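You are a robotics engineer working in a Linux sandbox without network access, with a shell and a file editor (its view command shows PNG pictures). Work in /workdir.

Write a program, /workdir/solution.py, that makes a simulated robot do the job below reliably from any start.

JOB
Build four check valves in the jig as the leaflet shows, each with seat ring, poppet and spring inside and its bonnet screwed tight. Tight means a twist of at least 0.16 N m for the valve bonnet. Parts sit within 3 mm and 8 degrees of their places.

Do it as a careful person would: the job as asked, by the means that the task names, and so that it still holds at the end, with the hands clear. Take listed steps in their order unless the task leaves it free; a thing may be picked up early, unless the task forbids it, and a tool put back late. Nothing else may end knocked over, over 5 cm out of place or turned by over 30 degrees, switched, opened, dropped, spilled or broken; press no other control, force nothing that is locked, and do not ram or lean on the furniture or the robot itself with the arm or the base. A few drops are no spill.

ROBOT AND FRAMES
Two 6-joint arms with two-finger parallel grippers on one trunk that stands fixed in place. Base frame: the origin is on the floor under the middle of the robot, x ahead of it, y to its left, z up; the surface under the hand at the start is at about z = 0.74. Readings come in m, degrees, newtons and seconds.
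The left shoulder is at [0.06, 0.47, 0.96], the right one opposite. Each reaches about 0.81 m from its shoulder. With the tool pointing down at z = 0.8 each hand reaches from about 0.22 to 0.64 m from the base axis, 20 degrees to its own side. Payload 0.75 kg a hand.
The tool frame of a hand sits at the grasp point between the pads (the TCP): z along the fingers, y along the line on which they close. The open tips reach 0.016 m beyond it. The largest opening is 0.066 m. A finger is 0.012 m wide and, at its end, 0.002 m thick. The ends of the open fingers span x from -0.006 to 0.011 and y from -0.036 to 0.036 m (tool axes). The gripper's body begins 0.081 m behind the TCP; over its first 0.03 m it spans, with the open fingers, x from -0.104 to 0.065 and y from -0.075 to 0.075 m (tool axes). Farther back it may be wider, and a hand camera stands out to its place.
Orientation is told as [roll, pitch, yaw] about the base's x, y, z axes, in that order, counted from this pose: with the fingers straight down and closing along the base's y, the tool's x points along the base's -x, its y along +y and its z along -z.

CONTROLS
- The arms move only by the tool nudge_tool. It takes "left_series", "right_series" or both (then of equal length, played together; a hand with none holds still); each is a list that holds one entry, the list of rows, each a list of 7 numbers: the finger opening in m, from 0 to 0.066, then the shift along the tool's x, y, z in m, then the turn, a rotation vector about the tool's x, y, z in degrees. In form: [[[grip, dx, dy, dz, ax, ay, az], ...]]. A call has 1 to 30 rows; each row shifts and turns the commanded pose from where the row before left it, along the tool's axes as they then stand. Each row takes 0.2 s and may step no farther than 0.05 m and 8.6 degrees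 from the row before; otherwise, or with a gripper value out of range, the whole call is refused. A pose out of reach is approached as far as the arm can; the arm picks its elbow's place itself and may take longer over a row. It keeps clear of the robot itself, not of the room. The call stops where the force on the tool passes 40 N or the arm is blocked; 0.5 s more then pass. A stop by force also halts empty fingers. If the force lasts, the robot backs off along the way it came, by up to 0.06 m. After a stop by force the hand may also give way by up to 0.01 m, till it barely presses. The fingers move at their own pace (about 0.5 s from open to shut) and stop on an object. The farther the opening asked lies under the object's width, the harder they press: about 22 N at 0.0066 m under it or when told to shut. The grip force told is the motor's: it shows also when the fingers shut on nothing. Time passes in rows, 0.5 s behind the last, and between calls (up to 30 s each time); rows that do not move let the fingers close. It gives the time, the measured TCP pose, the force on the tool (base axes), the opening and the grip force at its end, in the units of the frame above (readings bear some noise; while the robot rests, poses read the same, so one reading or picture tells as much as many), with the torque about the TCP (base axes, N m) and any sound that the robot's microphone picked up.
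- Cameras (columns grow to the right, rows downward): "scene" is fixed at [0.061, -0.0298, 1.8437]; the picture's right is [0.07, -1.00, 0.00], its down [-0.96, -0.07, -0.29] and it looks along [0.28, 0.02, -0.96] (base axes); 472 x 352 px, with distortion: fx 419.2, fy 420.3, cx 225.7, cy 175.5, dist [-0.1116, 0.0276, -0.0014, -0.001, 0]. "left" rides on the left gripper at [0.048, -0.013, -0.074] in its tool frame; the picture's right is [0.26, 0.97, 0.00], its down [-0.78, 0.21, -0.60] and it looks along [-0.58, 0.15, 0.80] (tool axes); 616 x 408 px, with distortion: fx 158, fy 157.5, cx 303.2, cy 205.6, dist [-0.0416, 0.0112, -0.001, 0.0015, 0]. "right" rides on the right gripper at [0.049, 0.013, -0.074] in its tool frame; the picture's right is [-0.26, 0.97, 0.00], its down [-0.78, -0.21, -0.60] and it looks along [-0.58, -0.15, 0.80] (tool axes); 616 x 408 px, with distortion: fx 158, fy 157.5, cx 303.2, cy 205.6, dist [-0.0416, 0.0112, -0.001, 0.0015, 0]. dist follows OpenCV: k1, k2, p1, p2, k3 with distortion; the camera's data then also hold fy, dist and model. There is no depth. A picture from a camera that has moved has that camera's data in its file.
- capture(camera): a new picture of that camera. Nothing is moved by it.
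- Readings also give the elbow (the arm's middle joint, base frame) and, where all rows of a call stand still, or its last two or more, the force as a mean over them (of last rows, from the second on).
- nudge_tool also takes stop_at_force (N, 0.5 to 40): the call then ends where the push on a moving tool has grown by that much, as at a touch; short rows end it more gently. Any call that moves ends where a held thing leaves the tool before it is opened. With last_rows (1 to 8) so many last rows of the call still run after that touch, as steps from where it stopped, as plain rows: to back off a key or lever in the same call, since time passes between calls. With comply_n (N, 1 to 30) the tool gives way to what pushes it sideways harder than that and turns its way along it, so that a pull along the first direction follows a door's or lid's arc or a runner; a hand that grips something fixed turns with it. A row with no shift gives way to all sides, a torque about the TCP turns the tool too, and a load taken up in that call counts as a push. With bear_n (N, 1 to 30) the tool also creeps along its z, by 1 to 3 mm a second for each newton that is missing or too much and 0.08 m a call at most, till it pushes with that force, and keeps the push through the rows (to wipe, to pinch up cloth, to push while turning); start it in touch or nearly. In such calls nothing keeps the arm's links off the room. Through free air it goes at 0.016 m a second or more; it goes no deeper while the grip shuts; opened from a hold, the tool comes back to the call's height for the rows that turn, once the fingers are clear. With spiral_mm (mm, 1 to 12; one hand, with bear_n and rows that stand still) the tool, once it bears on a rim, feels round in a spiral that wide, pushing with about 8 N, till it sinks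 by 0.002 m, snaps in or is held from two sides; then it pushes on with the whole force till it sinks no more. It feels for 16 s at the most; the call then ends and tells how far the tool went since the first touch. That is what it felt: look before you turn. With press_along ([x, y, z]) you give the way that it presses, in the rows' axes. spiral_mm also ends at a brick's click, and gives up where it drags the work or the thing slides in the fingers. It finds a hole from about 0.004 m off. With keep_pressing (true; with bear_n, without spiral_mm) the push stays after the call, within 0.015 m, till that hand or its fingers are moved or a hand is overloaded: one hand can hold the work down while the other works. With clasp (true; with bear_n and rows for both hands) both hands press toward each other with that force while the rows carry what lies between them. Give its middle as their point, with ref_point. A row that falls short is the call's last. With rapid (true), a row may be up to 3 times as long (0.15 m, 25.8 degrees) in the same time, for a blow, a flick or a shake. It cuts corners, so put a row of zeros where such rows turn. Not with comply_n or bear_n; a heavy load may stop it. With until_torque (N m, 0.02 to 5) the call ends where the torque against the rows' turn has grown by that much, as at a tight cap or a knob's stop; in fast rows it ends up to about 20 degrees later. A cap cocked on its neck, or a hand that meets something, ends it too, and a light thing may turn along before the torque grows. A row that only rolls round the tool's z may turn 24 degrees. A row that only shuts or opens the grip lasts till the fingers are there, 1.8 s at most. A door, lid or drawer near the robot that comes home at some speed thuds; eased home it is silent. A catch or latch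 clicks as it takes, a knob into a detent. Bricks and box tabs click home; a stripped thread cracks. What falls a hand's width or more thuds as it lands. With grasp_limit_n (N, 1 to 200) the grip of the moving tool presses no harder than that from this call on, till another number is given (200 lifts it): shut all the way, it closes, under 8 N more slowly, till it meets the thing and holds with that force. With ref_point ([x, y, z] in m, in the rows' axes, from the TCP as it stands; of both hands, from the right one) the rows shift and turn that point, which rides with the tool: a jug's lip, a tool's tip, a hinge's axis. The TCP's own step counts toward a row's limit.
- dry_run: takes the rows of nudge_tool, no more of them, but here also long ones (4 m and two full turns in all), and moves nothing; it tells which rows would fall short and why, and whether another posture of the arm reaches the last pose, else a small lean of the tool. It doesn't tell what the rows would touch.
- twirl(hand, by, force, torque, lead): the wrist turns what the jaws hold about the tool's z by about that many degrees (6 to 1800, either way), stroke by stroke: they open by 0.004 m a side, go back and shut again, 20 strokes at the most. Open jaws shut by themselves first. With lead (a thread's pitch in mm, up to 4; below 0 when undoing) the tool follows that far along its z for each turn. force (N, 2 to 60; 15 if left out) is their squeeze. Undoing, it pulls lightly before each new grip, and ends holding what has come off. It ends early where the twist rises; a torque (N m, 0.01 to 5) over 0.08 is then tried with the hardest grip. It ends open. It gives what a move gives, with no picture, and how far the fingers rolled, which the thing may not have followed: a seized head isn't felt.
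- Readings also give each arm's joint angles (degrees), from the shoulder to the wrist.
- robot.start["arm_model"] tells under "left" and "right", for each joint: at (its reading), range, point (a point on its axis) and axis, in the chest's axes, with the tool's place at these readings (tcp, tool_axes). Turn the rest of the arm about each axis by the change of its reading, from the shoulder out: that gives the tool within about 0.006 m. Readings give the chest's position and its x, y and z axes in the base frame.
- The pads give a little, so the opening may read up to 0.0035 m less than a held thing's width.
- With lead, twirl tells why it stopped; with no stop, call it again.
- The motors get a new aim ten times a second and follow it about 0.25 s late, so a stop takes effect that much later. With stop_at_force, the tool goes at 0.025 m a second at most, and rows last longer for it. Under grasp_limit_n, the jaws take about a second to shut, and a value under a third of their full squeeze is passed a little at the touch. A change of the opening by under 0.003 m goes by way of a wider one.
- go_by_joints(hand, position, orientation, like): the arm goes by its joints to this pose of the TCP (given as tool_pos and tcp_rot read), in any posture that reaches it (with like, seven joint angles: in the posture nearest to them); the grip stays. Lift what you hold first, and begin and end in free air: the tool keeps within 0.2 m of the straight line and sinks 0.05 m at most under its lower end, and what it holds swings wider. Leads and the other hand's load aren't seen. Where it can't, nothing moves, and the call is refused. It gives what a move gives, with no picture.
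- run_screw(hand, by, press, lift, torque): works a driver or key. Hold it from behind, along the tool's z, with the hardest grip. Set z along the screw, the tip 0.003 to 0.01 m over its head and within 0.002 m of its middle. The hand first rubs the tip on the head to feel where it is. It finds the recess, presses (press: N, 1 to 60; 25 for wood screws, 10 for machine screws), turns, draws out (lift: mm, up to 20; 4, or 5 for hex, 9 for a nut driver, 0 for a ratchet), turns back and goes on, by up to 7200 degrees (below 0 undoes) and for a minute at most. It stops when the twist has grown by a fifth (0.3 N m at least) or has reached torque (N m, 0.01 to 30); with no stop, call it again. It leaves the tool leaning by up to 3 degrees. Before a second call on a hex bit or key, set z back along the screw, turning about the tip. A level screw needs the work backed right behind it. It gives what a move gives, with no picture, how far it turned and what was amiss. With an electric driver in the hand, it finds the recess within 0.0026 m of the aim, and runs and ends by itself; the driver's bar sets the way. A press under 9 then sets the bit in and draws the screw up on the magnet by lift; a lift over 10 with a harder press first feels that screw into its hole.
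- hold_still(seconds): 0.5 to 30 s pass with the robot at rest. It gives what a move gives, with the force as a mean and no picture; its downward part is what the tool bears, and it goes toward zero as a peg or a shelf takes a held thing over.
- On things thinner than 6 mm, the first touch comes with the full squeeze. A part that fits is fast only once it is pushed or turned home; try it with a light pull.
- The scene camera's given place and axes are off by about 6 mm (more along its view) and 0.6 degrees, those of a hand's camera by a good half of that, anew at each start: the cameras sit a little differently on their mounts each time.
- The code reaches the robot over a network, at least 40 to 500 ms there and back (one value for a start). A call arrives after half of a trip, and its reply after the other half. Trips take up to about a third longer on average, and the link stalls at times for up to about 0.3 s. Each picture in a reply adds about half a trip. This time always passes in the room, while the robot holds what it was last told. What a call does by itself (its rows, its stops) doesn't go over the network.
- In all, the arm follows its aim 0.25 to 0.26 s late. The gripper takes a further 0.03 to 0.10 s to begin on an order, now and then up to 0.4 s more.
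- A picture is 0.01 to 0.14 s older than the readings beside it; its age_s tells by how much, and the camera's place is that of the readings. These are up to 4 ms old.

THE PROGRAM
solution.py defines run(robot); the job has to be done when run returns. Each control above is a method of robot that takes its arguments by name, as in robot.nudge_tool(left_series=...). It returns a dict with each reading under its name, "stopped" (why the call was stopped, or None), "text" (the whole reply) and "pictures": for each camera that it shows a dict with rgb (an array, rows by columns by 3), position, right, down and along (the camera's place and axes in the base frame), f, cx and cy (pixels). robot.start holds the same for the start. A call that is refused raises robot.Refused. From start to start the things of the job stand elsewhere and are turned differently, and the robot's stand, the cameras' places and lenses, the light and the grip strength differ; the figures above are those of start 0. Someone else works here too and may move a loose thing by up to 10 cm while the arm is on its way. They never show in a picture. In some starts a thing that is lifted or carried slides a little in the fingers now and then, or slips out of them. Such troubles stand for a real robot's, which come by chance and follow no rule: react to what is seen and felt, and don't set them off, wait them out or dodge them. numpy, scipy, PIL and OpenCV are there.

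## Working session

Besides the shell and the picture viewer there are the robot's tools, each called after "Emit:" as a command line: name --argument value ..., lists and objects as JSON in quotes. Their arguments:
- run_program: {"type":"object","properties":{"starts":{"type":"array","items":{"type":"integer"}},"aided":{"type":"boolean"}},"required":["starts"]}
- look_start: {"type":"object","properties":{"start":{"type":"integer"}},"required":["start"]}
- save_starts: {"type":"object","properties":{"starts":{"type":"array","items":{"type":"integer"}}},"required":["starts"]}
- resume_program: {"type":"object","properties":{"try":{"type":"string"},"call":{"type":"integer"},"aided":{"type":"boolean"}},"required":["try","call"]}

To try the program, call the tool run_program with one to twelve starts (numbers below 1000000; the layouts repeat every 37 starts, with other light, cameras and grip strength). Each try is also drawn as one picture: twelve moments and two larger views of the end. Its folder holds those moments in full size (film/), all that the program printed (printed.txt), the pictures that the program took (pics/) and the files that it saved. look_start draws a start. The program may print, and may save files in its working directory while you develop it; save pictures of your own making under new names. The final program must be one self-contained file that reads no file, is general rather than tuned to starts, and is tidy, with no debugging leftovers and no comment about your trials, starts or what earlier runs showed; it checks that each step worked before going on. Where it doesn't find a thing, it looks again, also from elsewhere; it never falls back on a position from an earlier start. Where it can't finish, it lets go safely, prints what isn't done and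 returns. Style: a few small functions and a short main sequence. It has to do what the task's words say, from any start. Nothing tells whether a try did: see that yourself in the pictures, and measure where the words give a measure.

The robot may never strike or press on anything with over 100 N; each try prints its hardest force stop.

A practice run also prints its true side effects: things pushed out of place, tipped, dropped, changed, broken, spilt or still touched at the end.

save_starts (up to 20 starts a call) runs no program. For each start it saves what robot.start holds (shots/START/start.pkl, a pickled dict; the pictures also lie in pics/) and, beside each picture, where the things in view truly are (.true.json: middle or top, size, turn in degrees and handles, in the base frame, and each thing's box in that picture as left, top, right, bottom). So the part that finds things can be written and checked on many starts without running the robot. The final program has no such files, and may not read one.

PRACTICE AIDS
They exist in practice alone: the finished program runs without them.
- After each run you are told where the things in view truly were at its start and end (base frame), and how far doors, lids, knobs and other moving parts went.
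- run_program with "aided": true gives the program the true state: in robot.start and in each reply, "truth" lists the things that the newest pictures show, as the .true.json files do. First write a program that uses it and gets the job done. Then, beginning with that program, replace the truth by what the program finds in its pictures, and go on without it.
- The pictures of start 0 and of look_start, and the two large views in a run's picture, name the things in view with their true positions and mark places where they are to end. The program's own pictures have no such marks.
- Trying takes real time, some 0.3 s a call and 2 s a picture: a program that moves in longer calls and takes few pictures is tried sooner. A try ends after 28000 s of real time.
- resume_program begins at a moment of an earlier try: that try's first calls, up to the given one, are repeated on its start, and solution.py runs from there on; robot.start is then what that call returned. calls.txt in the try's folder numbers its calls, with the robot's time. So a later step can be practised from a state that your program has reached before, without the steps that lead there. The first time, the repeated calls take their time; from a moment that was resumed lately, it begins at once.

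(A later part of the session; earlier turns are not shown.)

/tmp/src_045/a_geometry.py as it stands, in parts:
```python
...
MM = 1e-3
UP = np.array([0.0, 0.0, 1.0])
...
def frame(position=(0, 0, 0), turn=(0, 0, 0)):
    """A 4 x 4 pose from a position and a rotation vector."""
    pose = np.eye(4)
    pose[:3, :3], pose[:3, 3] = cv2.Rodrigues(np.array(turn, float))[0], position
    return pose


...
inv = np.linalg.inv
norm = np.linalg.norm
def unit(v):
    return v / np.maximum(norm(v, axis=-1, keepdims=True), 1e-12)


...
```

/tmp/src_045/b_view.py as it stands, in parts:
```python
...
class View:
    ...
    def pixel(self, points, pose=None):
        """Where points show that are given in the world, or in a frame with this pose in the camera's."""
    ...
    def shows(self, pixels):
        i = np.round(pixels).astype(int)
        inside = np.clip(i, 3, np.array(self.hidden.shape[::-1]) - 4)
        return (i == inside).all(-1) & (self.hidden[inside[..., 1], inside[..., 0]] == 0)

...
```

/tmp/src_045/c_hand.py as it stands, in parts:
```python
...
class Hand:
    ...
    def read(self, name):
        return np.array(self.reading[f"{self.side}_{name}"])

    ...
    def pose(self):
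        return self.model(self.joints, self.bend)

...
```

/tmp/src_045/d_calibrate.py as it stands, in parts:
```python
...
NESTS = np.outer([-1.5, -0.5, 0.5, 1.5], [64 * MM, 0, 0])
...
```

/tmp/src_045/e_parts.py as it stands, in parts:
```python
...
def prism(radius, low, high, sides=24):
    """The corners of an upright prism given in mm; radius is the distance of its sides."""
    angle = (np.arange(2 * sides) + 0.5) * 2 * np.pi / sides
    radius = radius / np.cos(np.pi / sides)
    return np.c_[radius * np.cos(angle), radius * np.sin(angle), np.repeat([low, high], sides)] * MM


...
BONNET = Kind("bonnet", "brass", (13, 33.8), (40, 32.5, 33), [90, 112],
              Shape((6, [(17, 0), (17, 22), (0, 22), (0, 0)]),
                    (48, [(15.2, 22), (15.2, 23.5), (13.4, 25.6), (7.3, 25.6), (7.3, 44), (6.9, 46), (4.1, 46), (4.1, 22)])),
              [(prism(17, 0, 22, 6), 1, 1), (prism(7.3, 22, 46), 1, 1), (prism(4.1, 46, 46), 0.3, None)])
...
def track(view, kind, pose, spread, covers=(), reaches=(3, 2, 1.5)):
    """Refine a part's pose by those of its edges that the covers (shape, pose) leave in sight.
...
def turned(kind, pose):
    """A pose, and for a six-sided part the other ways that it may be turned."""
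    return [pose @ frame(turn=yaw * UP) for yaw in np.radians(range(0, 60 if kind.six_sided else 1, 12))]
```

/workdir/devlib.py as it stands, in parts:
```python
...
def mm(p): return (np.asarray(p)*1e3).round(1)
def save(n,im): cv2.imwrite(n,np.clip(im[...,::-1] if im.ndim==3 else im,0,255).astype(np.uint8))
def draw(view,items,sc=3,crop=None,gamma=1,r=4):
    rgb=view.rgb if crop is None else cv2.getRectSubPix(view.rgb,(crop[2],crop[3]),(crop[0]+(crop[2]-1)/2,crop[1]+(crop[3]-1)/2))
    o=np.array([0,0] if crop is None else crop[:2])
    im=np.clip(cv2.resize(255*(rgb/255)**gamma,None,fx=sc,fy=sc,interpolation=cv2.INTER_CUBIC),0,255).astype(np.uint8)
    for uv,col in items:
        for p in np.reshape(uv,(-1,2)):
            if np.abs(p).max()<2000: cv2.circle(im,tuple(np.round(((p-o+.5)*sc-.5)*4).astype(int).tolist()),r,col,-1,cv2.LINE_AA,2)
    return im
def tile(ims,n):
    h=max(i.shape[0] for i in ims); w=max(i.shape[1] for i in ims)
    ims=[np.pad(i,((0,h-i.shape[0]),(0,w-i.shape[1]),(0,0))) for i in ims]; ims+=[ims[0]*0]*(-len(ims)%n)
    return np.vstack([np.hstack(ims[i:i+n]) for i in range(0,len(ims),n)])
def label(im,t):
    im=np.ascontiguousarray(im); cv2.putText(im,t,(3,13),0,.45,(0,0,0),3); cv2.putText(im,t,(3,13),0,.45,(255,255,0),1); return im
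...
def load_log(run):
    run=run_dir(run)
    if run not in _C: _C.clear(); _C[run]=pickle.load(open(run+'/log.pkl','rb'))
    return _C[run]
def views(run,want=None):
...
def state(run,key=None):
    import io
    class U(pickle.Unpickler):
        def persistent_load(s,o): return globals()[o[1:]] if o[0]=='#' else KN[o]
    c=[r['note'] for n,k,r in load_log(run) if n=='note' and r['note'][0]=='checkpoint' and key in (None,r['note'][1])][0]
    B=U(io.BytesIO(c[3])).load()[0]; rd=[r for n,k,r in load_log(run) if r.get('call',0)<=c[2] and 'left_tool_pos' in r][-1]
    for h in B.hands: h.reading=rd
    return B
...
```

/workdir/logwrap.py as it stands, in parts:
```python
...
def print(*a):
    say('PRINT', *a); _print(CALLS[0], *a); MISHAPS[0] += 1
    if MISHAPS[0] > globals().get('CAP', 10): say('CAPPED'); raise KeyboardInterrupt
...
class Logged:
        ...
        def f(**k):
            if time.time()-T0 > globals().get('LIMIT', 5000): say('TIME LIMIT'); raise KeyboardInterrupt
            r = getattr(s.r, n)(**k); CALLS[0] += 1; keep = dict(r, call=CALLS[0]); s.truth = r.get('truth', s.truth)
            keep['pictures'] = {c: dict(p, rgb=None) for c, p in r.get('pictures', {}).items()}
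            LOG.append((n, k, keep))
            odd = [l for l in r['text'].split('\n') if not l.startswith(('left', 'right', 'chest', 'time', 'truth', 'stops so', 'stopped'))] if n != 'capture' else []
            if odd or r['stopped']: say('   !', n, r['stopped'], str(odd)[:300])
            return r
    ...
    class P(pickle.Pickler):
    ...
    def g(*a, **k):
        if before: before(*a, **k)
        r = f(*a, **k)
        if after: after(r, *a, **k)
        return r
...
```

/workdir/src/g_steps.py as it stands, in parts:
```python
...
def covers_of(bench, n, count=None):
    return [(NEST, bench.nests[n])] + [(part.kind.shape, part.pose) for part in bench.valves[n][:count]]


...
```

```bash
cd /workdir; for s in 38 40 42 43 44 47 48; do echo "== $s"; awk '/STEP fit bonnet/{f=1} f' runs/045_start$s/log.txt | grep -E "STEP|FELT|CONFIRM|PULL|PRINT|LIMIT|strokes" | sed -E 's/shift \[[^]]*\] //; s/ +/ /g' | cut -c1-120 | head -26; done
```

```text
== 38
702 STEP fit bonnet 2 t=1108
732 FELT bonnet [-0.4 1.6 32.3] tips 44.2 [ 10.2 -11.6 4.3]
735 CONFIRM bonnet 2 [ 0.4 0.6 32.1] yaw 14.5 tilt 0.0 0.73 
735 strokes 2 right [25, np.int64(45)]
742 CONFIRM bonnet 2 [ 0.4 0.7 32.5] yaw 14.9 tilt 0.0 0.74 
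895 CONFIRM bonnet 2 [-0. 0.2 28.7] yaw 11.2 tilt 0.0 0.73 
895 STEP fit bonnet 3 t=1502
930 FELT bonnet [ 0. 1.8 33.2] tips 45.1 [-20.4 17.6 4.4]
933 CONFIRM bonnet 3 [-0.2 -0.4 32.6] yaw 21.7 tilt 0.0 0.71 
933 strokes 3 left [25, np.int64(-55)]
936 CONFIRM bonnet 3 [-0. -0.1 32.4] yaw 21.3 tilt 0.0 0.74 
1070 CONFIRM bonnet 3 [-0. 0.1 28.1] yaw 18.0 tilt 0.0 0.75 
1070 PRINT trying again: the bonnet is not yet tight
1070 strokes 3 left [25, np.int64(-55)]
1073 CONFIRM bonnet 3 [ 0. 0.3 27.9] yaw 18.2 tilt 0.0 0.72 
1085 CONFIRM bonnet 3 [-0.1 0.2 28.1] yaw 18.0 tilt 0.0 0.77 
1085 STEP fit bonnet 1 t=1872
1129 FELT bonnet [ 1.5 1.2 35.7] tips 47.8 [8.4 4.4 7.6]
1141 CONFIRM bonnet 1 False 0.45 
1141 PRINT trying again: the bonnet does not rest in its place
1235 CONFIRM bonnet 1 False 0.39 
1273 PRINT trying again: the bonnet is no longer where it was
1316 PRINT trying again: the bonnet is no longer where it was
1416 CONFIRM bonnet 1 False 0.43 
1451 FELT bonnet [-6.8 4.5 54.4] tips 64.9 [14.2 6.8 25.3]
1469 FELT bonnet [ 1. -0.8 51.9] tips 62.3 [12.1 6.1 22.9]
== 40
741 STEP fit bonnet 1 t=1360
773 FELT bonnet [-0.2 -0.4 33.3] tips 46.0 [ 1.6 -2. 4.4]
776 CONFIRM bonnet 1 [ 0.3 0.4 31.7] yaw 17.7 tilt 0.0 0.67 
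776 strokes 1 left [25, np.int64(-45)]
779 CONFIRM bonnet 1 [ 0.4 0.4 32. ] yaw 17.8 tilt 0.0 0.68 
923 CONFIRM bonnet 1 [-0.1 0.3 28. ] yaw 13.8 tilt 0.0 0.73 
923 STEP fit bonnet 0 t=1766
962 FELT bonnet [ 1.5 -2. 36.6] tips 48.4 [-7.1 8.4 3.7]
978 CONFIRM bonnet 0 False 0.41 
978 PRINT trying again: the bonnet does not rest in its place
1072 CONFIRM bonnet 0 False 0.40 
1117 FELT bonnet [ 1.5 9.1 68.5] tips 79.1 [-2.6 14.6 17.2]
1119 PRINT trying again: the way is out of the left arm's reach
1222 CONFIRM bonnet 0 [-0.8 -0.2 36. ] yaw 1.2 tilt 13.4 0.71 
1222 PULL right 0
1235 CONFIRM bonnet 0 [-0.4 0.3 35.4] yaw -3.7 tilt 10.5 0.74 
1235 PULL right 0
1247 CONFIRM bonnet 0 [-0.2 0.2 35.3] yaw -2.7 tilt 10.3 0.76 
1247 PULL right 0
1258 CONFIRM bonnet 0 [-0.9 -0.1 35.3] yaw -0.7 tilt 10.5 0.70 
1258 PULL right 0
1268 CONFIRM bonnet 0 [-0.2 0.3 31.9] yaw -1.6 tilt 0.0 0.64 
1268 strokes 0 right [20, np.int64(55)]
1271 CONFIRM bonnet 0 [-0.5 0.5 33.2] yaw -1.8 tilt 0.0 0.78 T[ 1. -3.9] z[32. 78.] tilt 0 yaw -152.0
1415 CONFIRM bonnet 0 [-0.2 0.3 29. ] yaw 54.3 tilt 0.0 0.79 T[ 1. -3.9] z[28. 74.] tilt 0 yaw -156.0
1415 STEP fit bonnet 2 t=2883
== 42
672 STEP fit bonnet 2 t=1236
705 FELT bonnet [-1.1 -0.7 33.5] tips 45.1 [ 1.3 -1. 6. ]
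708 CONFIRM bonnet 2 [ 0.4 0.5 32.5] yaw 8.5 tilt 0.0 0.79 
708 strokes 2 left [25, np.int64(-45)]
711 CONFIRM bonnet 2 [ 0.4 0.4 32.5] yaw 8.8 tilt 0.0 0.72 
866 CONFIRM bonnet 2 [-0.1 0.3 27.9] yaw 3.7 tilt 0.0 0.79 
866 STEP fit bonnet 1 t=1656
899 FELT bonnet [-0.3 -0.1 33.4] tips 45.7 [4.1 4.3 6.1]
902 CONFIRM bonnet 1 [-0.3 0.2 32.1] yaw 48.5 tilt 0.0 0.69 
902 strokes 1 right [25, np.int64(55)]
905 CONFIRM bonnet 1 [-0.4 0.3 32.9] yaw 48.5 tilt 0.0 0.73 
1050 CONFIRM bonnet 1 [ 0. 0.3 28.3] yaw 45.4 tilt 0.0 0.81 
1050 PRINT trying again: the bonnet is not yet tight
1050 strokes 1 right [25, np.int64(55)]
1053 CONFIRM bonnet 1 [ 0. 0.4 28.5] yaw 45.4 tilt 0.0 0.73 
1066 CONFIRM bonnet 1 [-0. 0.4 28.3] yaw 44.4 tilt 0.0 0.79 
1066 STEP fit bonnet 3 t=2094
1095 FELT bonnet [-1.2 -1.1 33.1] tips 44.6 [ 0.2 -1.8 5.9]
1098 CONFIRM bonnet 3 [ 0.6 0.6 32.4] yaw 8.3 tilt 0.0 0.73 
1098 strokes 3 left [15, np.int64(-55)]
1101 CONFIRM bonnet 3 [ 0.3 0.4 31.3] yaw 8.4 tilt 0.0 0.73 
1231 CONFIRM bonnet 3 [ 0.1 0.3 27.8] yaw 5.0 tilt 0.0 0.78 
1231 STEP fit bonnet 0 t=2470
1282 PRINT trying again: stopped in row 14 (right hand): the held thing left the tool; the commanded pose is now the mea
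1313 FELT bonnet [-0.6 -0.3 33.4] tips 46.5 [-0.4 0.2 7.8]
1316 CONFIRM bonnet 0 [-0.2 0.4 33.2] yaw -9.7 tilt 0.0 0.79 
== 43
718 STEP fit bonnet 1 t=1242
754 FELT bonnet [-1.3 0. 33.1] tips 44.5 [ 9.9 -9.1 8.8]
757 CONFIRM bonnet 1 [ 0.2 0.2 31.7] yaw 20.8 tilt 0.0 0.73 
757 strokes 1 left [25, np.int64(-45)]
760 CONFIRM bonnet 1 [ 0.2 0.4 32.3] yaw 20.3 tilt 0.0 0.68 
908 CONFIRM bonnet 1 [ 0. 0.3 27.9] yaw 18.3 tilt 0.0 0.70 
908 STEP fit bonnet 0 t=1645
938 FELT bonnet [-0.2 -1.6 37.2] tips 54.0 [-15. 14.6 3.9]
954 CONFIRM bonnet 0 False 0.41 
954 PRINT trying again: the bonnet does not rest in its place
1048 CONFIRM bonnet 0 False 0.41 
1084 PRINT trying again: stopped in row 10 (left hand): the force on the tool passed its limit at 40 N (the readings are
1085 PRINT trying again: the left arm fell short
1086 PRINT trying again: the left arm fell short
1087 PRINT trying again: the left arm fell short
1088 PRINT trying again: the left arm fell short
1089 PRINT trying again: the left arm fell short
1090 PRINT trying again: the left arm fell short
1091 PRINT trying again: the left arm fell short
1092 PRINT trying again: the left arm fell short
== 44
625 STEP fit bonnet 2 t=998
630 PRINT trying again: the bonnet is no longer where it was
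661 FELT bonnet [ 1.1 0.8 35.6] tips 47.6 [-15.5 17.8 3.8]
673 CONFIRM bonnet 2 False 0.45 
673 PRINT trying again: the bonnet does not rest in its place
770 CONFIRM bonnet 2 False 0.44 
788 PRINT trying again: the way is out of the left arm's reach
879 PRINT trying again: the bonnet is no longer where it was
989 CONFIRM bonnet 2 False 0.40 
1024 FELT bonnet [-1.8 1.3 31.7] tips 45.6 [ 8.4 -10.3 14. ]
1036 CONFIRM bonnet 2 False 0.39 
1036 PRINT trying again: the bonnet does not rest in its place
1104 FELT bonnet [-0.5 2.1 34.6] tips 46.7 [-19. 20.3 3.2]
1116 CONFIRM bonnet 2 False 0.40 
1116 PRINT trying again: the bonnet does not rest in its place
1168 FELT bonnet [ 1.5 -0. 34.4] tips 46.1 [-19.4 21.3 2.7]
1180 CONFIRM bonnet 2 False 0.39 
1180 PRINT trying again: the bonnet does not rest in its place
1189 PRINT trying again: there is no longer room to grip the bonnet from this side
1204 PRINT trying again: stopped in row 6 (left hand): the held thing left the tool; the commanded pose is now the measu
1240 PRINT trying again: there is no room to set the bonnet down
== 47
774 STEP fit bonnet 1 t=1582
799 FELT bonnet [-0.3 -0.4 33.3] tips 45.3 [-17.8 18.3 2. ]
802 CONFIRM bonnet 1 [ 0.2 0.2 31.4] yaw 18.4 tilt 0.0 0.71 
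802 strokes 1 left [25, np.int64(-45)]
805 CONFIRM bonnet 1 [ 0.1 0.1 31.8] yaw 18.2 tilt 0.0 0.72 
939 CONFIRM bonnet 1 [-0.1 0.4 27.8] yaw 15.1 tilt 0.0 0.68 
939 STEP fit bonnet 0 t=1989
970 FELT bonnet [ 0.2 -0.9 33.5] tips 45.4 [ 15.6 -13.9 5.6]
973 CONFIRM bonnet 0 [-0.5 0.3 32.7] yaw 1.1 tilt 0.0 0.74 
973 strokes 0 right [20, np.int64(55)]
980 CONFIRM bonnet 0 [-0.5 0. 33.2] yaw 1.1 tilt 0.0 0.74 
1104 CONFIRM bonnet 0 [-0.1 0.4 29. ] yaw -2.0 tilt 0.0 0.83 
1104 PRINT trying again: the bonnet is not yet tight
1104 strokes 0 right [20, np.int64(55)]
1107 CONFIRM bonnet 0 [ 0. 0.1 28.5] yaw 57.8 tilt 0.0 0.78 
1121 CONFIRM bonnet 0 [-0.1 0.3 29.2] yaw -2.5 tilt 0.0 0.80 
1121 STEP fit bonnet 2 t=2448
1155 FELT bonnet [-0.5 -1.2 36. ] tips 47.7 [-18.8 14.7 3.1]
1167 CONFIRM bonnet 2 False 0.40 
1167 PRINT trying again: the bonnet does not rest in its place
1263 CONFIRM bonnet 2 False 0.41 
1302 FELT bonnet [ 1.6 -2.7 34.4] tips 47.4 [ 6.9 -5.3 16.6]
1311 CONFIRM bonnet 2 [ 0.3 -0.3 35.5] yaw 6.6 tilt 10.8 0.60 
1311 PULL left 2
1331 CONFIRM bonnet 2 False 0.41 
1331 PRINT trying again: the bonnet does not rest in its place
== 48
652 STEP fit bonnet 2 t=1105
680 FELT bonnet [-0.2 -0.9 33.2] tips 45.4 [ 5.6 -6.3 7.8]
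683 CONFIRM bonnet 2 [-0.1 0.2 31.5] yaw 20.1 tilt 0.0 0.70 T[-114.7 -6.2] z[-12. 34.] tilt 0 yaw -176.0
683 strokes 2 left [15, np.int64(-50)]
686 CONFIRM bonnet 2 [-0.1 0.4 31.9] yaw 19.5 tilt 0.0 0.72 T[-114.7 -6.2] z[-12. 34.] tilt 0 yaw -176.0
807 CONFIRM bonnet 2 [-0. 0.3 28. ] yaw 15.4 tilt 0.0 0.74 T[-114.7 -6.2] z[-12. 34.] tilt 0 yaw -176.0
807 STEP fit bonnet 1 t=1466
838 FELT bonnet [-0.5 -0.4 33.4] tips 46.8 [7.1 7.4 8.7]
841 CONFIRM bonnet 1 [-0.2 -0.5 32.7] yaw -5.2 tilt 0.0 0.72 T[-114.6 57.8] z[-12. 34.] tilt 0 yaw -176.0
841 strokes 1 right [10, np.int64(60)]
844 CONFIRM bonnet 1 [-0.3 -0.2 33.7] yaw -5.2 tilt 0.0 0.75 T[-114.6 57.8] z[-12. 34.] tilt 0 yaw -176.0
984 CONFIRM bonnet 1 [-0.1 0.2 28.3] yaw 51.9 tilt 0.0 0.74 T[-114.6 57.8] z[-12. 34.] tilt 0 yaw -176.0
984 PRINT trying again: the bonnet is not yet tight
984 strokes 1 right [10, np.int64(60)]
987 CONFIRM bonnet 1 [-0.1 0.3 28.9] yaw 51.9 tilt 0.0 0.76 T[-114.6 57.8] z[-12. 34.] tilt 0 yaw -176.0
998 CONFIRM bonnet 1 [-0.2 0.4 29. ] yaw -8.8 tilt 0.0 0.72 T[-114.6 57.8] z[-12. 34.] tilt 0 yaw -176.0
998 STEP fit bonnet 3 t=1871
1028 FELT bonnet [-0.3 -0.9 33. ] tips 45.1 [ 1.4 -0.1 7. ]
1031 CONFIRM bonnet 3 [ 0.6 0.7 32.2] yaw 8.1 tilt 0.0 0.73 T[1.1 1.8] z[32. 78.] tilt 0 yaw 158.0
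1031 strokes 3 left [10, np.int64(-60)]
1034 CONFIRM bonnet 3 [ 0.5 0.5 32. ] yaw 7.3 tilt 0.0 0.71 T[1.1 1.8] z[32. 78.] tilt 0 yaw 158.0
1162 CONFIRM bonnet 3 [ 0.1 0.4 28.7] yaw 4.1 tilt 0.0 0.70 T[1.1 0.8] z[28. 74.] tilt 0 yaw 154.0
1162 STEP fit bonnet 0 t=2229
1189 FELT bonnet [-0.5 -0.7 33.2] tips 46.1 [-6.6 8.7 3.2]
1192 CONFIRM bonnet 0 [-0.5 0.6 32.8] yaw 0.8 tilt 0.0 0.74 T[ 1.6 128.8] z[28. 74.] tilt 0 yaw 46.0
1192 strokes 0 right [10, np.int64(60)]
```

```bash
cd /workdir && for x in 38:1141 40:978 43:954 44:673 47:1167; do s=${x%:*}; c=${x#*:}; echo == $x; awk -v c=$c '$1>c-42 && $1<=c' runs/045_start$s/log.txt | grep -vE "placed|CONFIRM|PRINT|loose|centre|sink|closed|shut|gripped" | tail -11| cut -c1-130; done; python - <<'P'
from devlib import *
ims=[]
for run,c,n in (('45:38',1141,1),('45:40',978,0),('45:43',954,0),('45:44',673,2),('45:47',1167,2)):
    V=list(views(run,set(range(c-20,c+1))))[-5:]
    for v in V[:4]:
        j=[x for x in v.notes if x[0]=='jig'][0]; u=v.pixel(NESTS[n]+.045*UP,j[1])
        ims.append(label(draw(v,[],2.6,(int(u[0])-55,int(u[1])-55,110,110)),'%s %d'%(run,v.call)))
ims=[ims[i*4+j] for j in range(4) for i in range(5)]
save('v/a.png',tile(ims,5))
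P
```

```text
== 38:1141
1108    target [-0.2 -0.3] 0.62 jig 0.84 off [ 1.2 -1.2  0.8] AT [-1.4 -1.1 46.1]
1113      settle True 5 [-0.5  0.2 -0.1]
1118      wiggled (0.004,) [529.7 -90.8 801.3] [3.4 0.1 7.7]
1121      wiggled (0.004,) [529.4 -90.6 801.2] [4.7 3.2 5.5]
1123      wiggled (0.005,) [529.6 -91.2 800.6] [6.  2.6 6.8]
1126      wiggled (0.004,) [529.8 -90.8 800.6] [4.3 1.8 7.6]
1128      wiggled (0.005,) [529.9 -90.7 800.2] [8.4 4.4 7.6]
1128      lower [2.8 2.5 3.4] [8.4 4.4 7.6]
1129    load [ 0.1 -0.2 -1.3] change [-0.3 -0.1  0.3] [-0.2  1.3 -1.8] 0.59 w 33.8 
1129    target [0.3 0.1] 0.56 jig 0.83 off [ 1.3 -1.2  0.4] AT [ 1.5  1.2 35.7]
1129    FELT bonnet [ 1.5  1.2 35.7] shift [-0.8 -0.8] tips 47.8 [8.4 4.4 7.6]
== 40:978
945    load [-0.2  0.1 -1.4] change [-0.4 -0.3  0. ] [-0.   0.2 -0.8] 0.55 w 33.9 
945    target [-0.1 -0.9] 0.48 jig 0.83 off [ 0.5  0.3 -0.2] AT [-1.2  2.5 51.5]
947    load [ 0.   0.  -1.6] change [-0.2 -0.2  0. ] [-0.2  0.1 -0.1] 0.53 w 33.9 
947    target [-0.1 -1. ] 0.55 jig 0.85 off [ 0.8  0.1 -0.1] AT [-1.2  0.9 43.8]
956      wiggled (0.004,) [524.7 -53.8 799.5] [-1.5  1.6  3.2]
959      wiggled (0.004,) [524.6 -53.4 799.7] [ 3.9 -1.8  4.8]
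961      wiggled (0.005,) [524.9 -55.5 800.4] [-7.1  8.4  3.7]
961      lower [ 2.3 -2.3  4.1] [-7.1  8.4  3.7]
962    load [ 0.2  0.  -1.8] change [-0.3 -0.1  0. ] [ 0.   0.  -0.8] 0.50 w 33.9 
962    target [-0.2 -0.3] 0.34 jig 0.86 off [ 0.7  0.2 -0.1] AT [ 1.5 -2.  36.6]
962    FELT bonnet [ 1.5 -2.  36.6] shift [-0.8  0.6] tips 48.4 [-7.1  8.4  3.7]
== 43:954
921  insert 0 -60
925    load [ 1.7 -0.2  3.6] change [ 0.3 -0.4 -4.8] [-1.  -0.7  0.8] 0.66 w 33.6 T[-69.7 379.4] z[-8. 38.] tilt 0 yaw 82.0
925    target [-0.5 -0.2] 0.64 jig 0.82 off [-0.   0.8  0.3] AT [ 0.2  2.2 47.3]
927    load [ 2.  -0.2  3.5] change [ 0.3 -0.2 -0.1] [-0.4 -0.6  0.4] 0.68 w 33.6 T[-68.4 380.1] z[-8. 38.] tilt 0 yaw 82.0
927    target [-0.4 -0.1] 0.69 jig 0.80 off [-0.1  0.8  0.4] AT [-1.1  1.1 48.1]
935      wiggled (0.004,) [522.  -50.5 805.8] [-9.7  8.1  4.2]
937      wiggled (0.005,) [522.4 -51.7 805.8] [-15.   14.6   3.9]
937      lower [ 1.6 -2.7  4.3] [-15.   14.6   3.9]
938    load [ 2.1 -0.1  3.3] change [ 0.6 -0.3  0.1] [-0.8 -1.9  0.5] 0.60 w 33.6 T[-69.8 382.4] z[-8. 38.] tilt 0 yaw 82.0
938    target [-0.2  0.4] 0.40 jig 0.86 off [0.2 0.6 0.6] AT [-0.2 -1.6 37.2]
938    FELT bonnet [-0.2 -1.6 37.2] shift [-1.5  1.5] tips 54.0 [-15.   14.6   3.9]
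== 44:673
647    load [-0.7 -0.  -0.7] change [0.1 0.1 0.2] [-0.2 -0.   0.3] 0.67 w 34.1 
647    target [-0.3 -0.6] 0.59 jig 0.92 off [0.6 0.7 1.5] AT [ 0.6  1.5 54.5]
649    load [-0.7 -0.  -0.6] change [ 0.  -0.  -0.1] [ 0.1 -0.1 -0. ] 0.65 w 34.1 
649    target [-0.3 -0.6] 0.54 jig 0.93 off [0.7 0.5 1.2] AT [ 1.   1.5 47.6]
655      wiggled (0.004,) [478.   32.5 799.8] [-17.4  18.2   4.2]
658      wiggled (0.004,) [477.7  32.3 799.8] [-16.9  20.    4.4]
660      wiggled (0.005,) [478.9  32.3 799.6] [-15.5  17.8   3.8]
660      lower [ 2.4 -0.8  2.8] [-15.5  17.8   3.8]
661    load [-0.7  0.  -0.9] change [-0.2  0.6  0.3] [ 2.3  1.  -0.6] 0.64 w 33.9 
661    target [ 0.2 -0.1] 0.78 jig 0.93 off [0.9 0.4 1.2] AT [ 1.1  0.8 35.6]
661    FELT bonnet [ 1.1  0.8 35.6] shift [-0.5  1.9] tips 47.6 [-15.5  17.8   3.8]
== 47:1167
1137  insert 2 -50
1140    load [-2.3  0.  -1. ] change [-0.2 -0.2 -0. ] [-0.6  0.6  0.9] 0.66 w 34.0 
1140    target [-0.  -0.1] 0.60 jig 0.87 off [ 0.8 -0.3  0.3] AT [ 0.5 -0.3 52.7]
1142    load [-2.3  0.1 -1. ] change [-0.  -0.1  0. ] [-0.3  0.1  0.1] 0.65 w 34.0 
1142    target [-0.4 -0. ] 0.76 jig 0.87 off [ 1.1 -0.3  0. ] AT [-1.3  0.7 41. ]
1152      wiggled (0.004,) [521.3  79.3 799.2] [-12.    9.7   5.4]
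1154      wiggled (0.005,) [520.7  78.9 799.4] [-18.8  14.7   3.1]
1154      lower [ 1.1 -1.5  3.2] [-18.8  14.7   3.1]
1155    load [-2.2 -0.1 -1. ] change [-0.3  0.  -0.1] [-0.8  1.3  0.3] 0.57 w 33.8 
1155    target [ 0.  -0.4] 0.64 jig 0.85 off [ 0.8 -0.3  0.4] AT [-0.5 -1.2 36. ]
1155    FELT bonnet [-0.5 -1.2 36. ] shift [-1.   0.3] tips 47.7 [-18.8  14.7   3.1]
```

View /workdir/v/a.png

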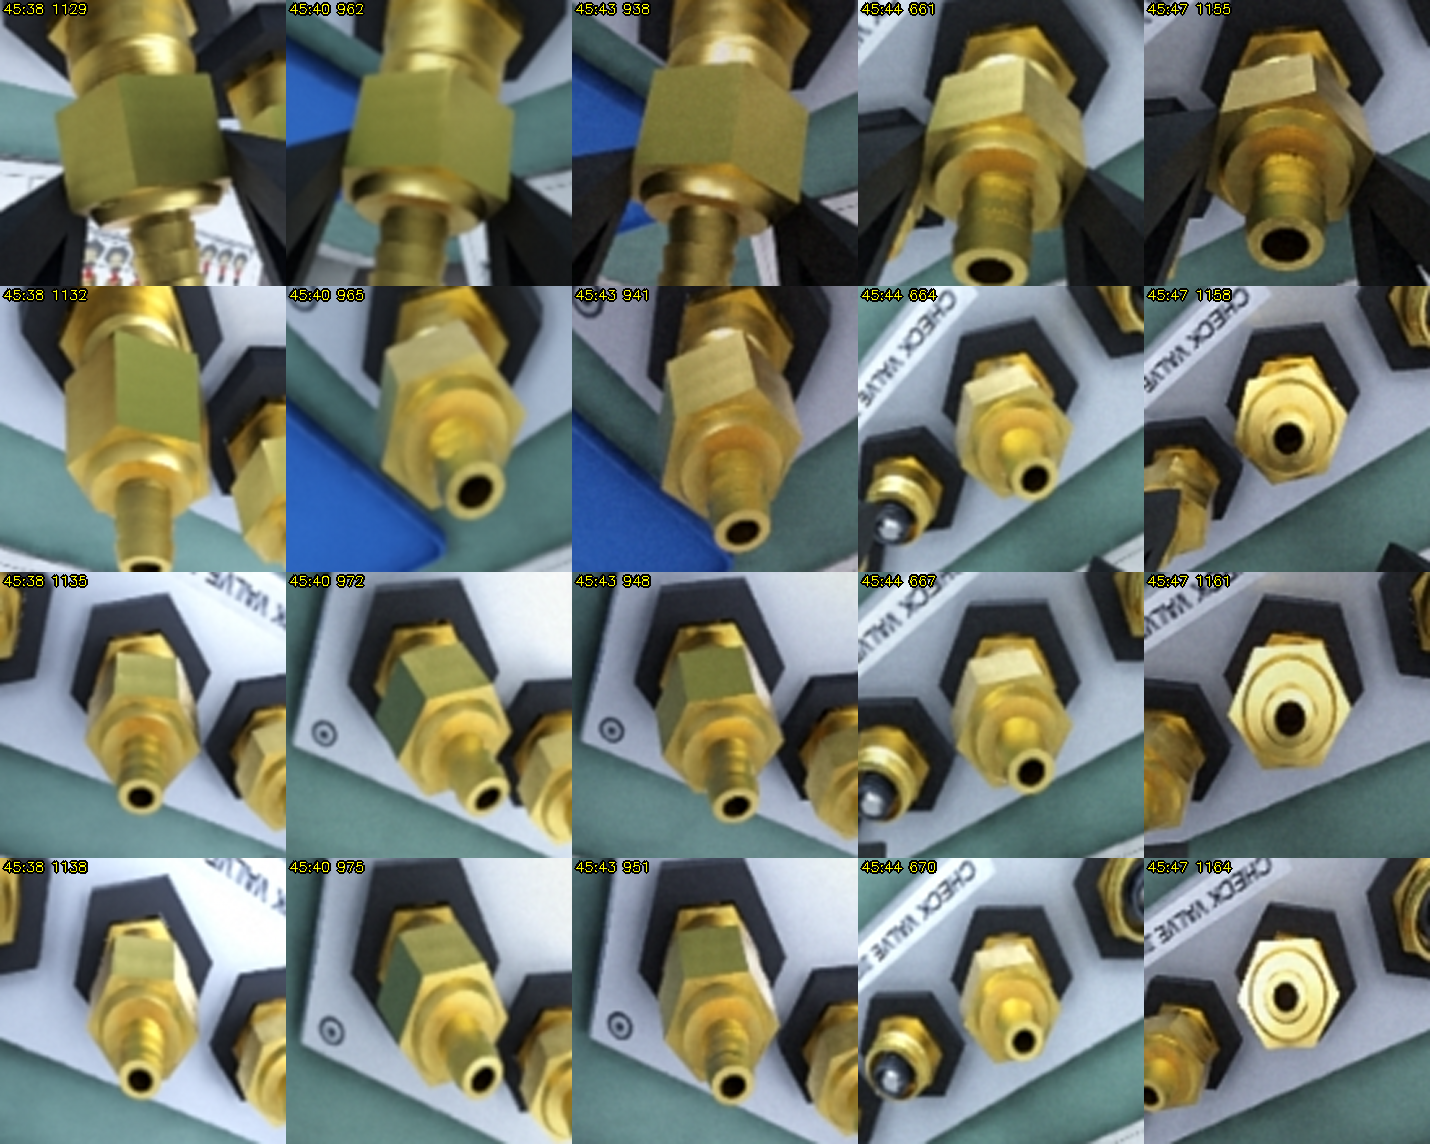

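```bash
cd /workdir && cat > t122.py <<'P'
from devlib import *
from multiprocessing import Pool
def one(a):
    run,c,n=a; B=state(run,'fit bonnet %d'%n); out=[]
    for v in list(views(run,set(range(c-20,c+1))))[-4:]:
        j=[x for x in v.notes if x[0]=='jig'][0]; v.pose=B.jig@inv(j[1]); nest=B.nests[n]; cov=covers_of(B,n,4)
        G=[p for h in (33,36.5) for ax in [0*UP]+list(unit(prism(1,0,0,6)[:6])*.12) for p in turned(BONNET,nest@frame(h*MM*UP,ax))]
        F=[track(v,BONNET,g,[1.5,1.5,2,6,6,15],cov) for g in G]; p,s=max(F,key=lambda f:f[1])
        out.append('%s %d %.2f foot %s axis %s'%(run,v.call,s,mm(p[:3,3]-nest[:3,3]),np.degrees(p[:2,2]).round(1)))
    T=[(t['name'],mm(np.array(t['centre'][:2])),t['tilt']) for m,k,r in load_log(run) if r.get('call',1e9)<c for t in r.get('truth') or [] if norm(np.array(t['centre'][:2])-nest[:2,3])<.012 and t['centre'][2]>.765]
    return '\n'.join(out)+'\n'+str({t[0]:(t[1].tolist(),t[2]) for t in T})
if __name__=='__main__':
    with Pool(2) as P: print('\n'.join(P.map(one,(('45:38',1141,1),('45:40',978,0),('45:43',954,0),('45:44',673,2),('45:47',1167,2),('37:32',818,2),('37:34',745,3)))))
P
python t122.py; grep -h "FELT bonnet" runs/0{27,37,45}_*/log.txt | awk '{gsub(/[][]/," "); print $6}' | sort -n | tr '\n' ' '
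```

```text
45:38 1132 0.42 foot [-0.3  0.5 32.7] axis [ 7.1 -3.4]
45:38 1135 0.46 foot [ 0.2  0.5 33.1] axis [-0.5 -2. ]
45:38 1138 0.49 foot [ 0.2 -0.1 36.4] axis [6.9 3.2]
45:38 1141 0.45 foot [ 0.2 -0.1 36.9] axis [7.  2.7]
{'valve body': ([524.0, -92.0], 0), 'seat ring': ([524.0, -92.0], 0), 'poppet': ([524.0, -92.0], 0), 'valve spring': ([525.0, -92.0], 2)}
45:40 965 0.28 foot [ 0.6 -0.4 37. ] axis [-1.6  7.7]
45:40 972 0.39 foot [-0.9  0.4 36.6] axis [-5.2 -5.2]
45:40 975 0.39 foot [-1.2  1.4 32.8] axis [-4.  -5.7]
45:40 978 0.32 foot [-0.1  0.4 36.6] axis [ 0.7 -0.7]
{'valve body': ([524.0, -55.0], 0), 'seat ring': ([524.0, -55.0], 2), 'poppet': ([525.0, -54.0], 2), 'valve spring': ([524.0, -54.0], 3)}
45:43 941 0.40 foot [ 0.1  0.5 36.5] axis [5.5 3.5]
45:43 948 0.53 foot [ 0.3 -0.7 36.5] axis [5.7 5.9]
45:43 951 0.52 foot [-0.1 -0.7 36.7] axis [6.5 5.8]
45:43 954 0.52 foot [ 0.4 -0.8 36.7] axis [5.6 5.2]
{'valve body': ([524.0, -56.0], 0), 'seat ring': ([525.0, -56.0], 0), 'poppet': ([525.0, -56.0], 0), 'valve spring': ([524.0, -56.0], 1)}
45:44 664 0.43 foot [ 0.6 -0.5 33.8] axis [-1.3  9.1]
45:44 667 0.44 foot [ 0.4  0.2 33.6] axis [-1.3  6.8]
45:44 670 0.46 foot [ 0.9 -0.3 33.2] axis [-2.2  8. ]
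45:44 673 0.45 foot [ 0.6  0.3 33.1] axis [-1.   6.7]
{'valve body': ([474.0, 22.0], 0), 'seat ring': ([474.0, 22.0], 0), 'poppet': ([474.0, 22.0], 0), 'valve spring': ([474.0, 22.0], 0)}
45:47 1158 0.51 foot [-0.2  0.5 33.6] axis [-5.9  2.9]
45:47 1161 0.42 foot [-1.3  0.2 33.1] axis [-4.3  3.1]
45:47 1164 0.48 foot [-1.3  0.1 32.7] axis [-4.9  3.7]
45:47 1167 0.41 foot [-1.3  0.3 32.8] axis [-4.3  3.3]
{'valve body': ([524.0, 72.0], 0), 'seat ring': ([524.0, 72.0], 0), 'poppet': ([523.0, 72.0], 0), 'valve spring': ([524.0, 72.0], 2)}
37:32 809 0.48 foot [ 0.3 -0.6 36.4] axis [ 4.5 -3.6]
37:32 812 0.47 foot [-0.2 -0.5 36.6] axis [ 6.  -3.7]
37:32 815 0.47 foot [ 0.1 -0.8 36.5] axis [ 6.3 -2.6]
37:32 818 0.47 foot [ 0.1 -0.4 36.4] axis [ 0.1 -5.1]
{'valve body': ([474.0, 22.0], 0), 'seat ring': ([474.0, 22.0], 0), 'poppet': ([474.0, 21.0], 0), 'valve spring': ([474.0, 22.0], 1)}
37:34 736 0.40 foot [-0.3 -0.7 36.5] axis [ 6.7 -4.6]
37:34 739 0.42 foot [-0.2 -0.7 36.7] axis [ 6.5 -4.3]
37:34 742 0.38 foot [ 0.2  1.  36.8] axis [ 5.8 -6.4]
37:34 745 0.45 foot [-0.7 -0.8 36.9] axis [ 6.6 -4.4]
{'valve body': ([524.0, 35.0], 0), 'seat ring': ([524.0, 35.0], 0), 'poppet': ([524.0, 35.0], 0), 'valve spring': ([525.0, 34.0], 0)}
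30.6 31.7 32.1 32.2 32.3 32.4 32.5 32.6 32.6 32.6 32.6 32.6 32.8 32.8 32.8 32.9 32.9 33. 33. 33.1 33.1 33.2 33.2 33.2 33.2 33.3 33.3 33.3 33.3 33.3 33.3 33.4 33.4 33.4 33.4 33.4 33.4 33.5 33.5 33.5 33.5 33.5 33.6 33.6 33.9 34.1 34.4 34.4 34.6 34.9 35. 35.1 35.4 35.4 35.5 35.6 35.7 36. 36. 36.5 36.6 36.8 37.2 39.2 40.8 41.2 43.4 44.9 44.9 51.9 53.2 53.5 54. 54.4 68.5 
```

```bash
cd /workdir && cat > t123.py <<'P'
from devlib import *
ims=[]
for run in ('45:44','40:25','40:26','45:43','45:38'):
    got=[]
    for v in views(run,set(range(280,1600)) if run[:2]=='40' else set(range(780,1600))):
        for t in v.truth or []:
            if 'bonnet' in t['name'] and 60<t['tilt']:
                c=np.array(t['centre']); d=norm(c-v.pose[:3,3]); u=v.pixel(c)
                if d<.19 and v.shows(u[None])[0]:
                    w=int(.04*158/d); im=draw(v,[],100/w,(int(u[0])-w,int(u[1])-w,2*w,2*w),gamma=.6); got.append((d,label(im,'%s %d'%(run,v.call))))
    ims+=[g[1] for g in got[::max(1,len(got)//8)][:8]]
save('v/a.png',tile(ims[:32],8)); print(len(ims))
P
python t123.py
```

```text
7
```

View /workdir/v/a.png

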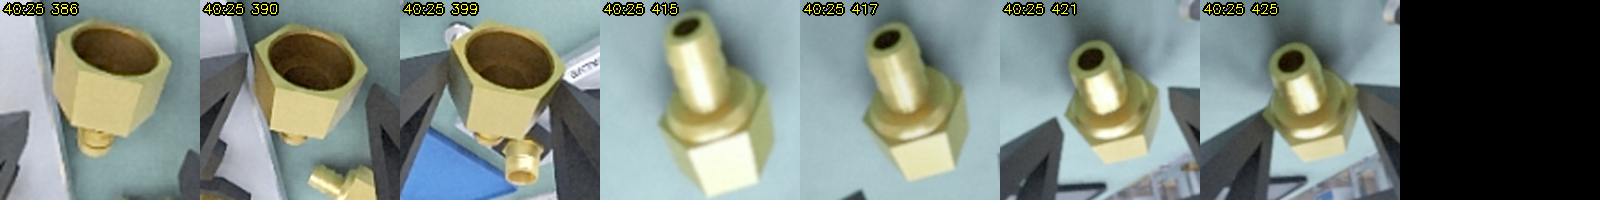

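```bash
cd /workdir && cat > t124.py <<'P'
from devlib import *
ims=[]
for v in views('40:25',set(range(386,404))):
    t=min([t for t in v.truth if 'bonnet' in t['name'] and t['tilt']>60],key=lambda t:norm(np.array(t['centre'])-v.pose[:3,3]),default=None)
    if t:
        c=np.array(t['centre']); d=norm(c-v.pose[:3,3]); u=v.pixel(c); w=int(.028*158/d); ims.append(label(draw(v,[],170/w,(int(u[0])-w,int(u[1])-w-w//3,2*w,2*w),gamma=.45),str(v.call)))
save('v/a.png',tile(ims[:4],4))
P
python t124.py; python - <<'P'
s=open('/workdir/t122.py').read()
s=s.replace("F=[track(v,BONNET,g,[1.5,1.5,2,6,6,15],cov) for g in G]; p,s=max(F,key=lambda f:f[1])","""F=[track(v,BONNET,g,[3,3,4,14,14,25],cov,(5,3,2,1.5)) for g in G[::2]]
        F=sorted(F,key=lambda f:-f[1])[:6]
        for _ in range(3): F=[track(v,BONNET,f[0],[2,2,3,8,8,15],cov) for f in F]
        p,s=max(F,key=lambda f:f[1])""").replace("return '\\n'.join(out)+","return '\\n'.join(out)#")
open('/workdir/t122.py','w').write(s)
P
cd /workdir; time python t122.py
```

```text
45:38 1132 0.80 foot [-0.2  0.1 35.7] axis [13.4  1.1]
45:38 1135 0.45 foot [ 0.3  0.8 40.1] axis [ -2.1 -11.3]
45:38 1138 0.46 foot [ 0.1  0.  36.9] axis [10.2  2.1]
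45:38 1141 0.48 foot [ 0.4  0.5 38.1] axis [ 3.8 -4.2]
45:40 965 0.31 foot [ 0.  -0.  29.7] axis [2.8 1.5]
45:40 972 0.37 foot [-2.3 -1.2 35.1] axis [-3.5  2.3]
45:40 975 0.40 foot [ 0.2  2.1 34.4] axis [-2.1 -4.8]
45:40 978 0.34 foot [ 0.3  2.7 35.3] axis [-1.5 -5.7]
45:43 941 0.41 foot [-0.8  0.3 37.3] axis [7.2 7.6]
45:43 948 0.55 foot [ 0.5 -0.7 36.2] axis [6.2 8. ]
45:43 951 0.56 foot [ 0.1 -0.7 36.5] axis [6.2 6.6]
45:43 954 0.50 foot [ 0.3 -1.  36.2] axis [6.8 7.3]
45:44 664 0.47 foot [-1.7  0.6 34.1] axis [-3.5  1.9]
45:44 667 0.75 foot [ 0.1 -0.2 35.7] axis [ 8.3 11. ]
45:44 670 0.47 foot [ 0.6  0.6 36.1] axis [-1.8  0.4]
45:44 673 0.45 foot [-0.5  1.3 36.8] axis [-1.  7.]
45:47 1158 0.51 foot [-0.5 -0.6 35.1] axis [-7.2  6.1]
45:47 1161 0.54 foot [-1.5  1.2 35.7] axis [-8.2  4.4]
45:47 1164 0.51 foot [ 0.1 -2.1 30.7] axis [-1.1  7.3]
45:47 1167 0.46 foot [-3.4  1.4 34.7] axis [-0.7  1.8]
37:32 809 0.77 foot [-0.5 -0.  36.5] axis [10.  -9.2]
37:32 812 0.71 foot [-0.6 -0.2 36.1] axis [10.8 -9.2]
37:32 815 0.77 foot [-0.7 -0.1 36.4] axis [10.7 -9.1]
37:32 818 0.73 foot [-0.7 -0.2 36. ] axis [10.6 -9.3]
37:34 736 0.67 foot [ 0.  -0.5 35.8] axis [ 7.8 -8.5]
37:34 739 0.68 foot [ 0.2 -0.5 35.8] axis [ 7.5 -8.8]
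37:34 742 0.44 foot [ 0.4 -1.  35.4] axis [ 6.  -6.1]
37:34 745 0.49 foot [-2.1  1.4 38.9] axis [ 6.2 -9.8]
real	0m27.516s
user	0m47.871s
sys	0m0.184s
```

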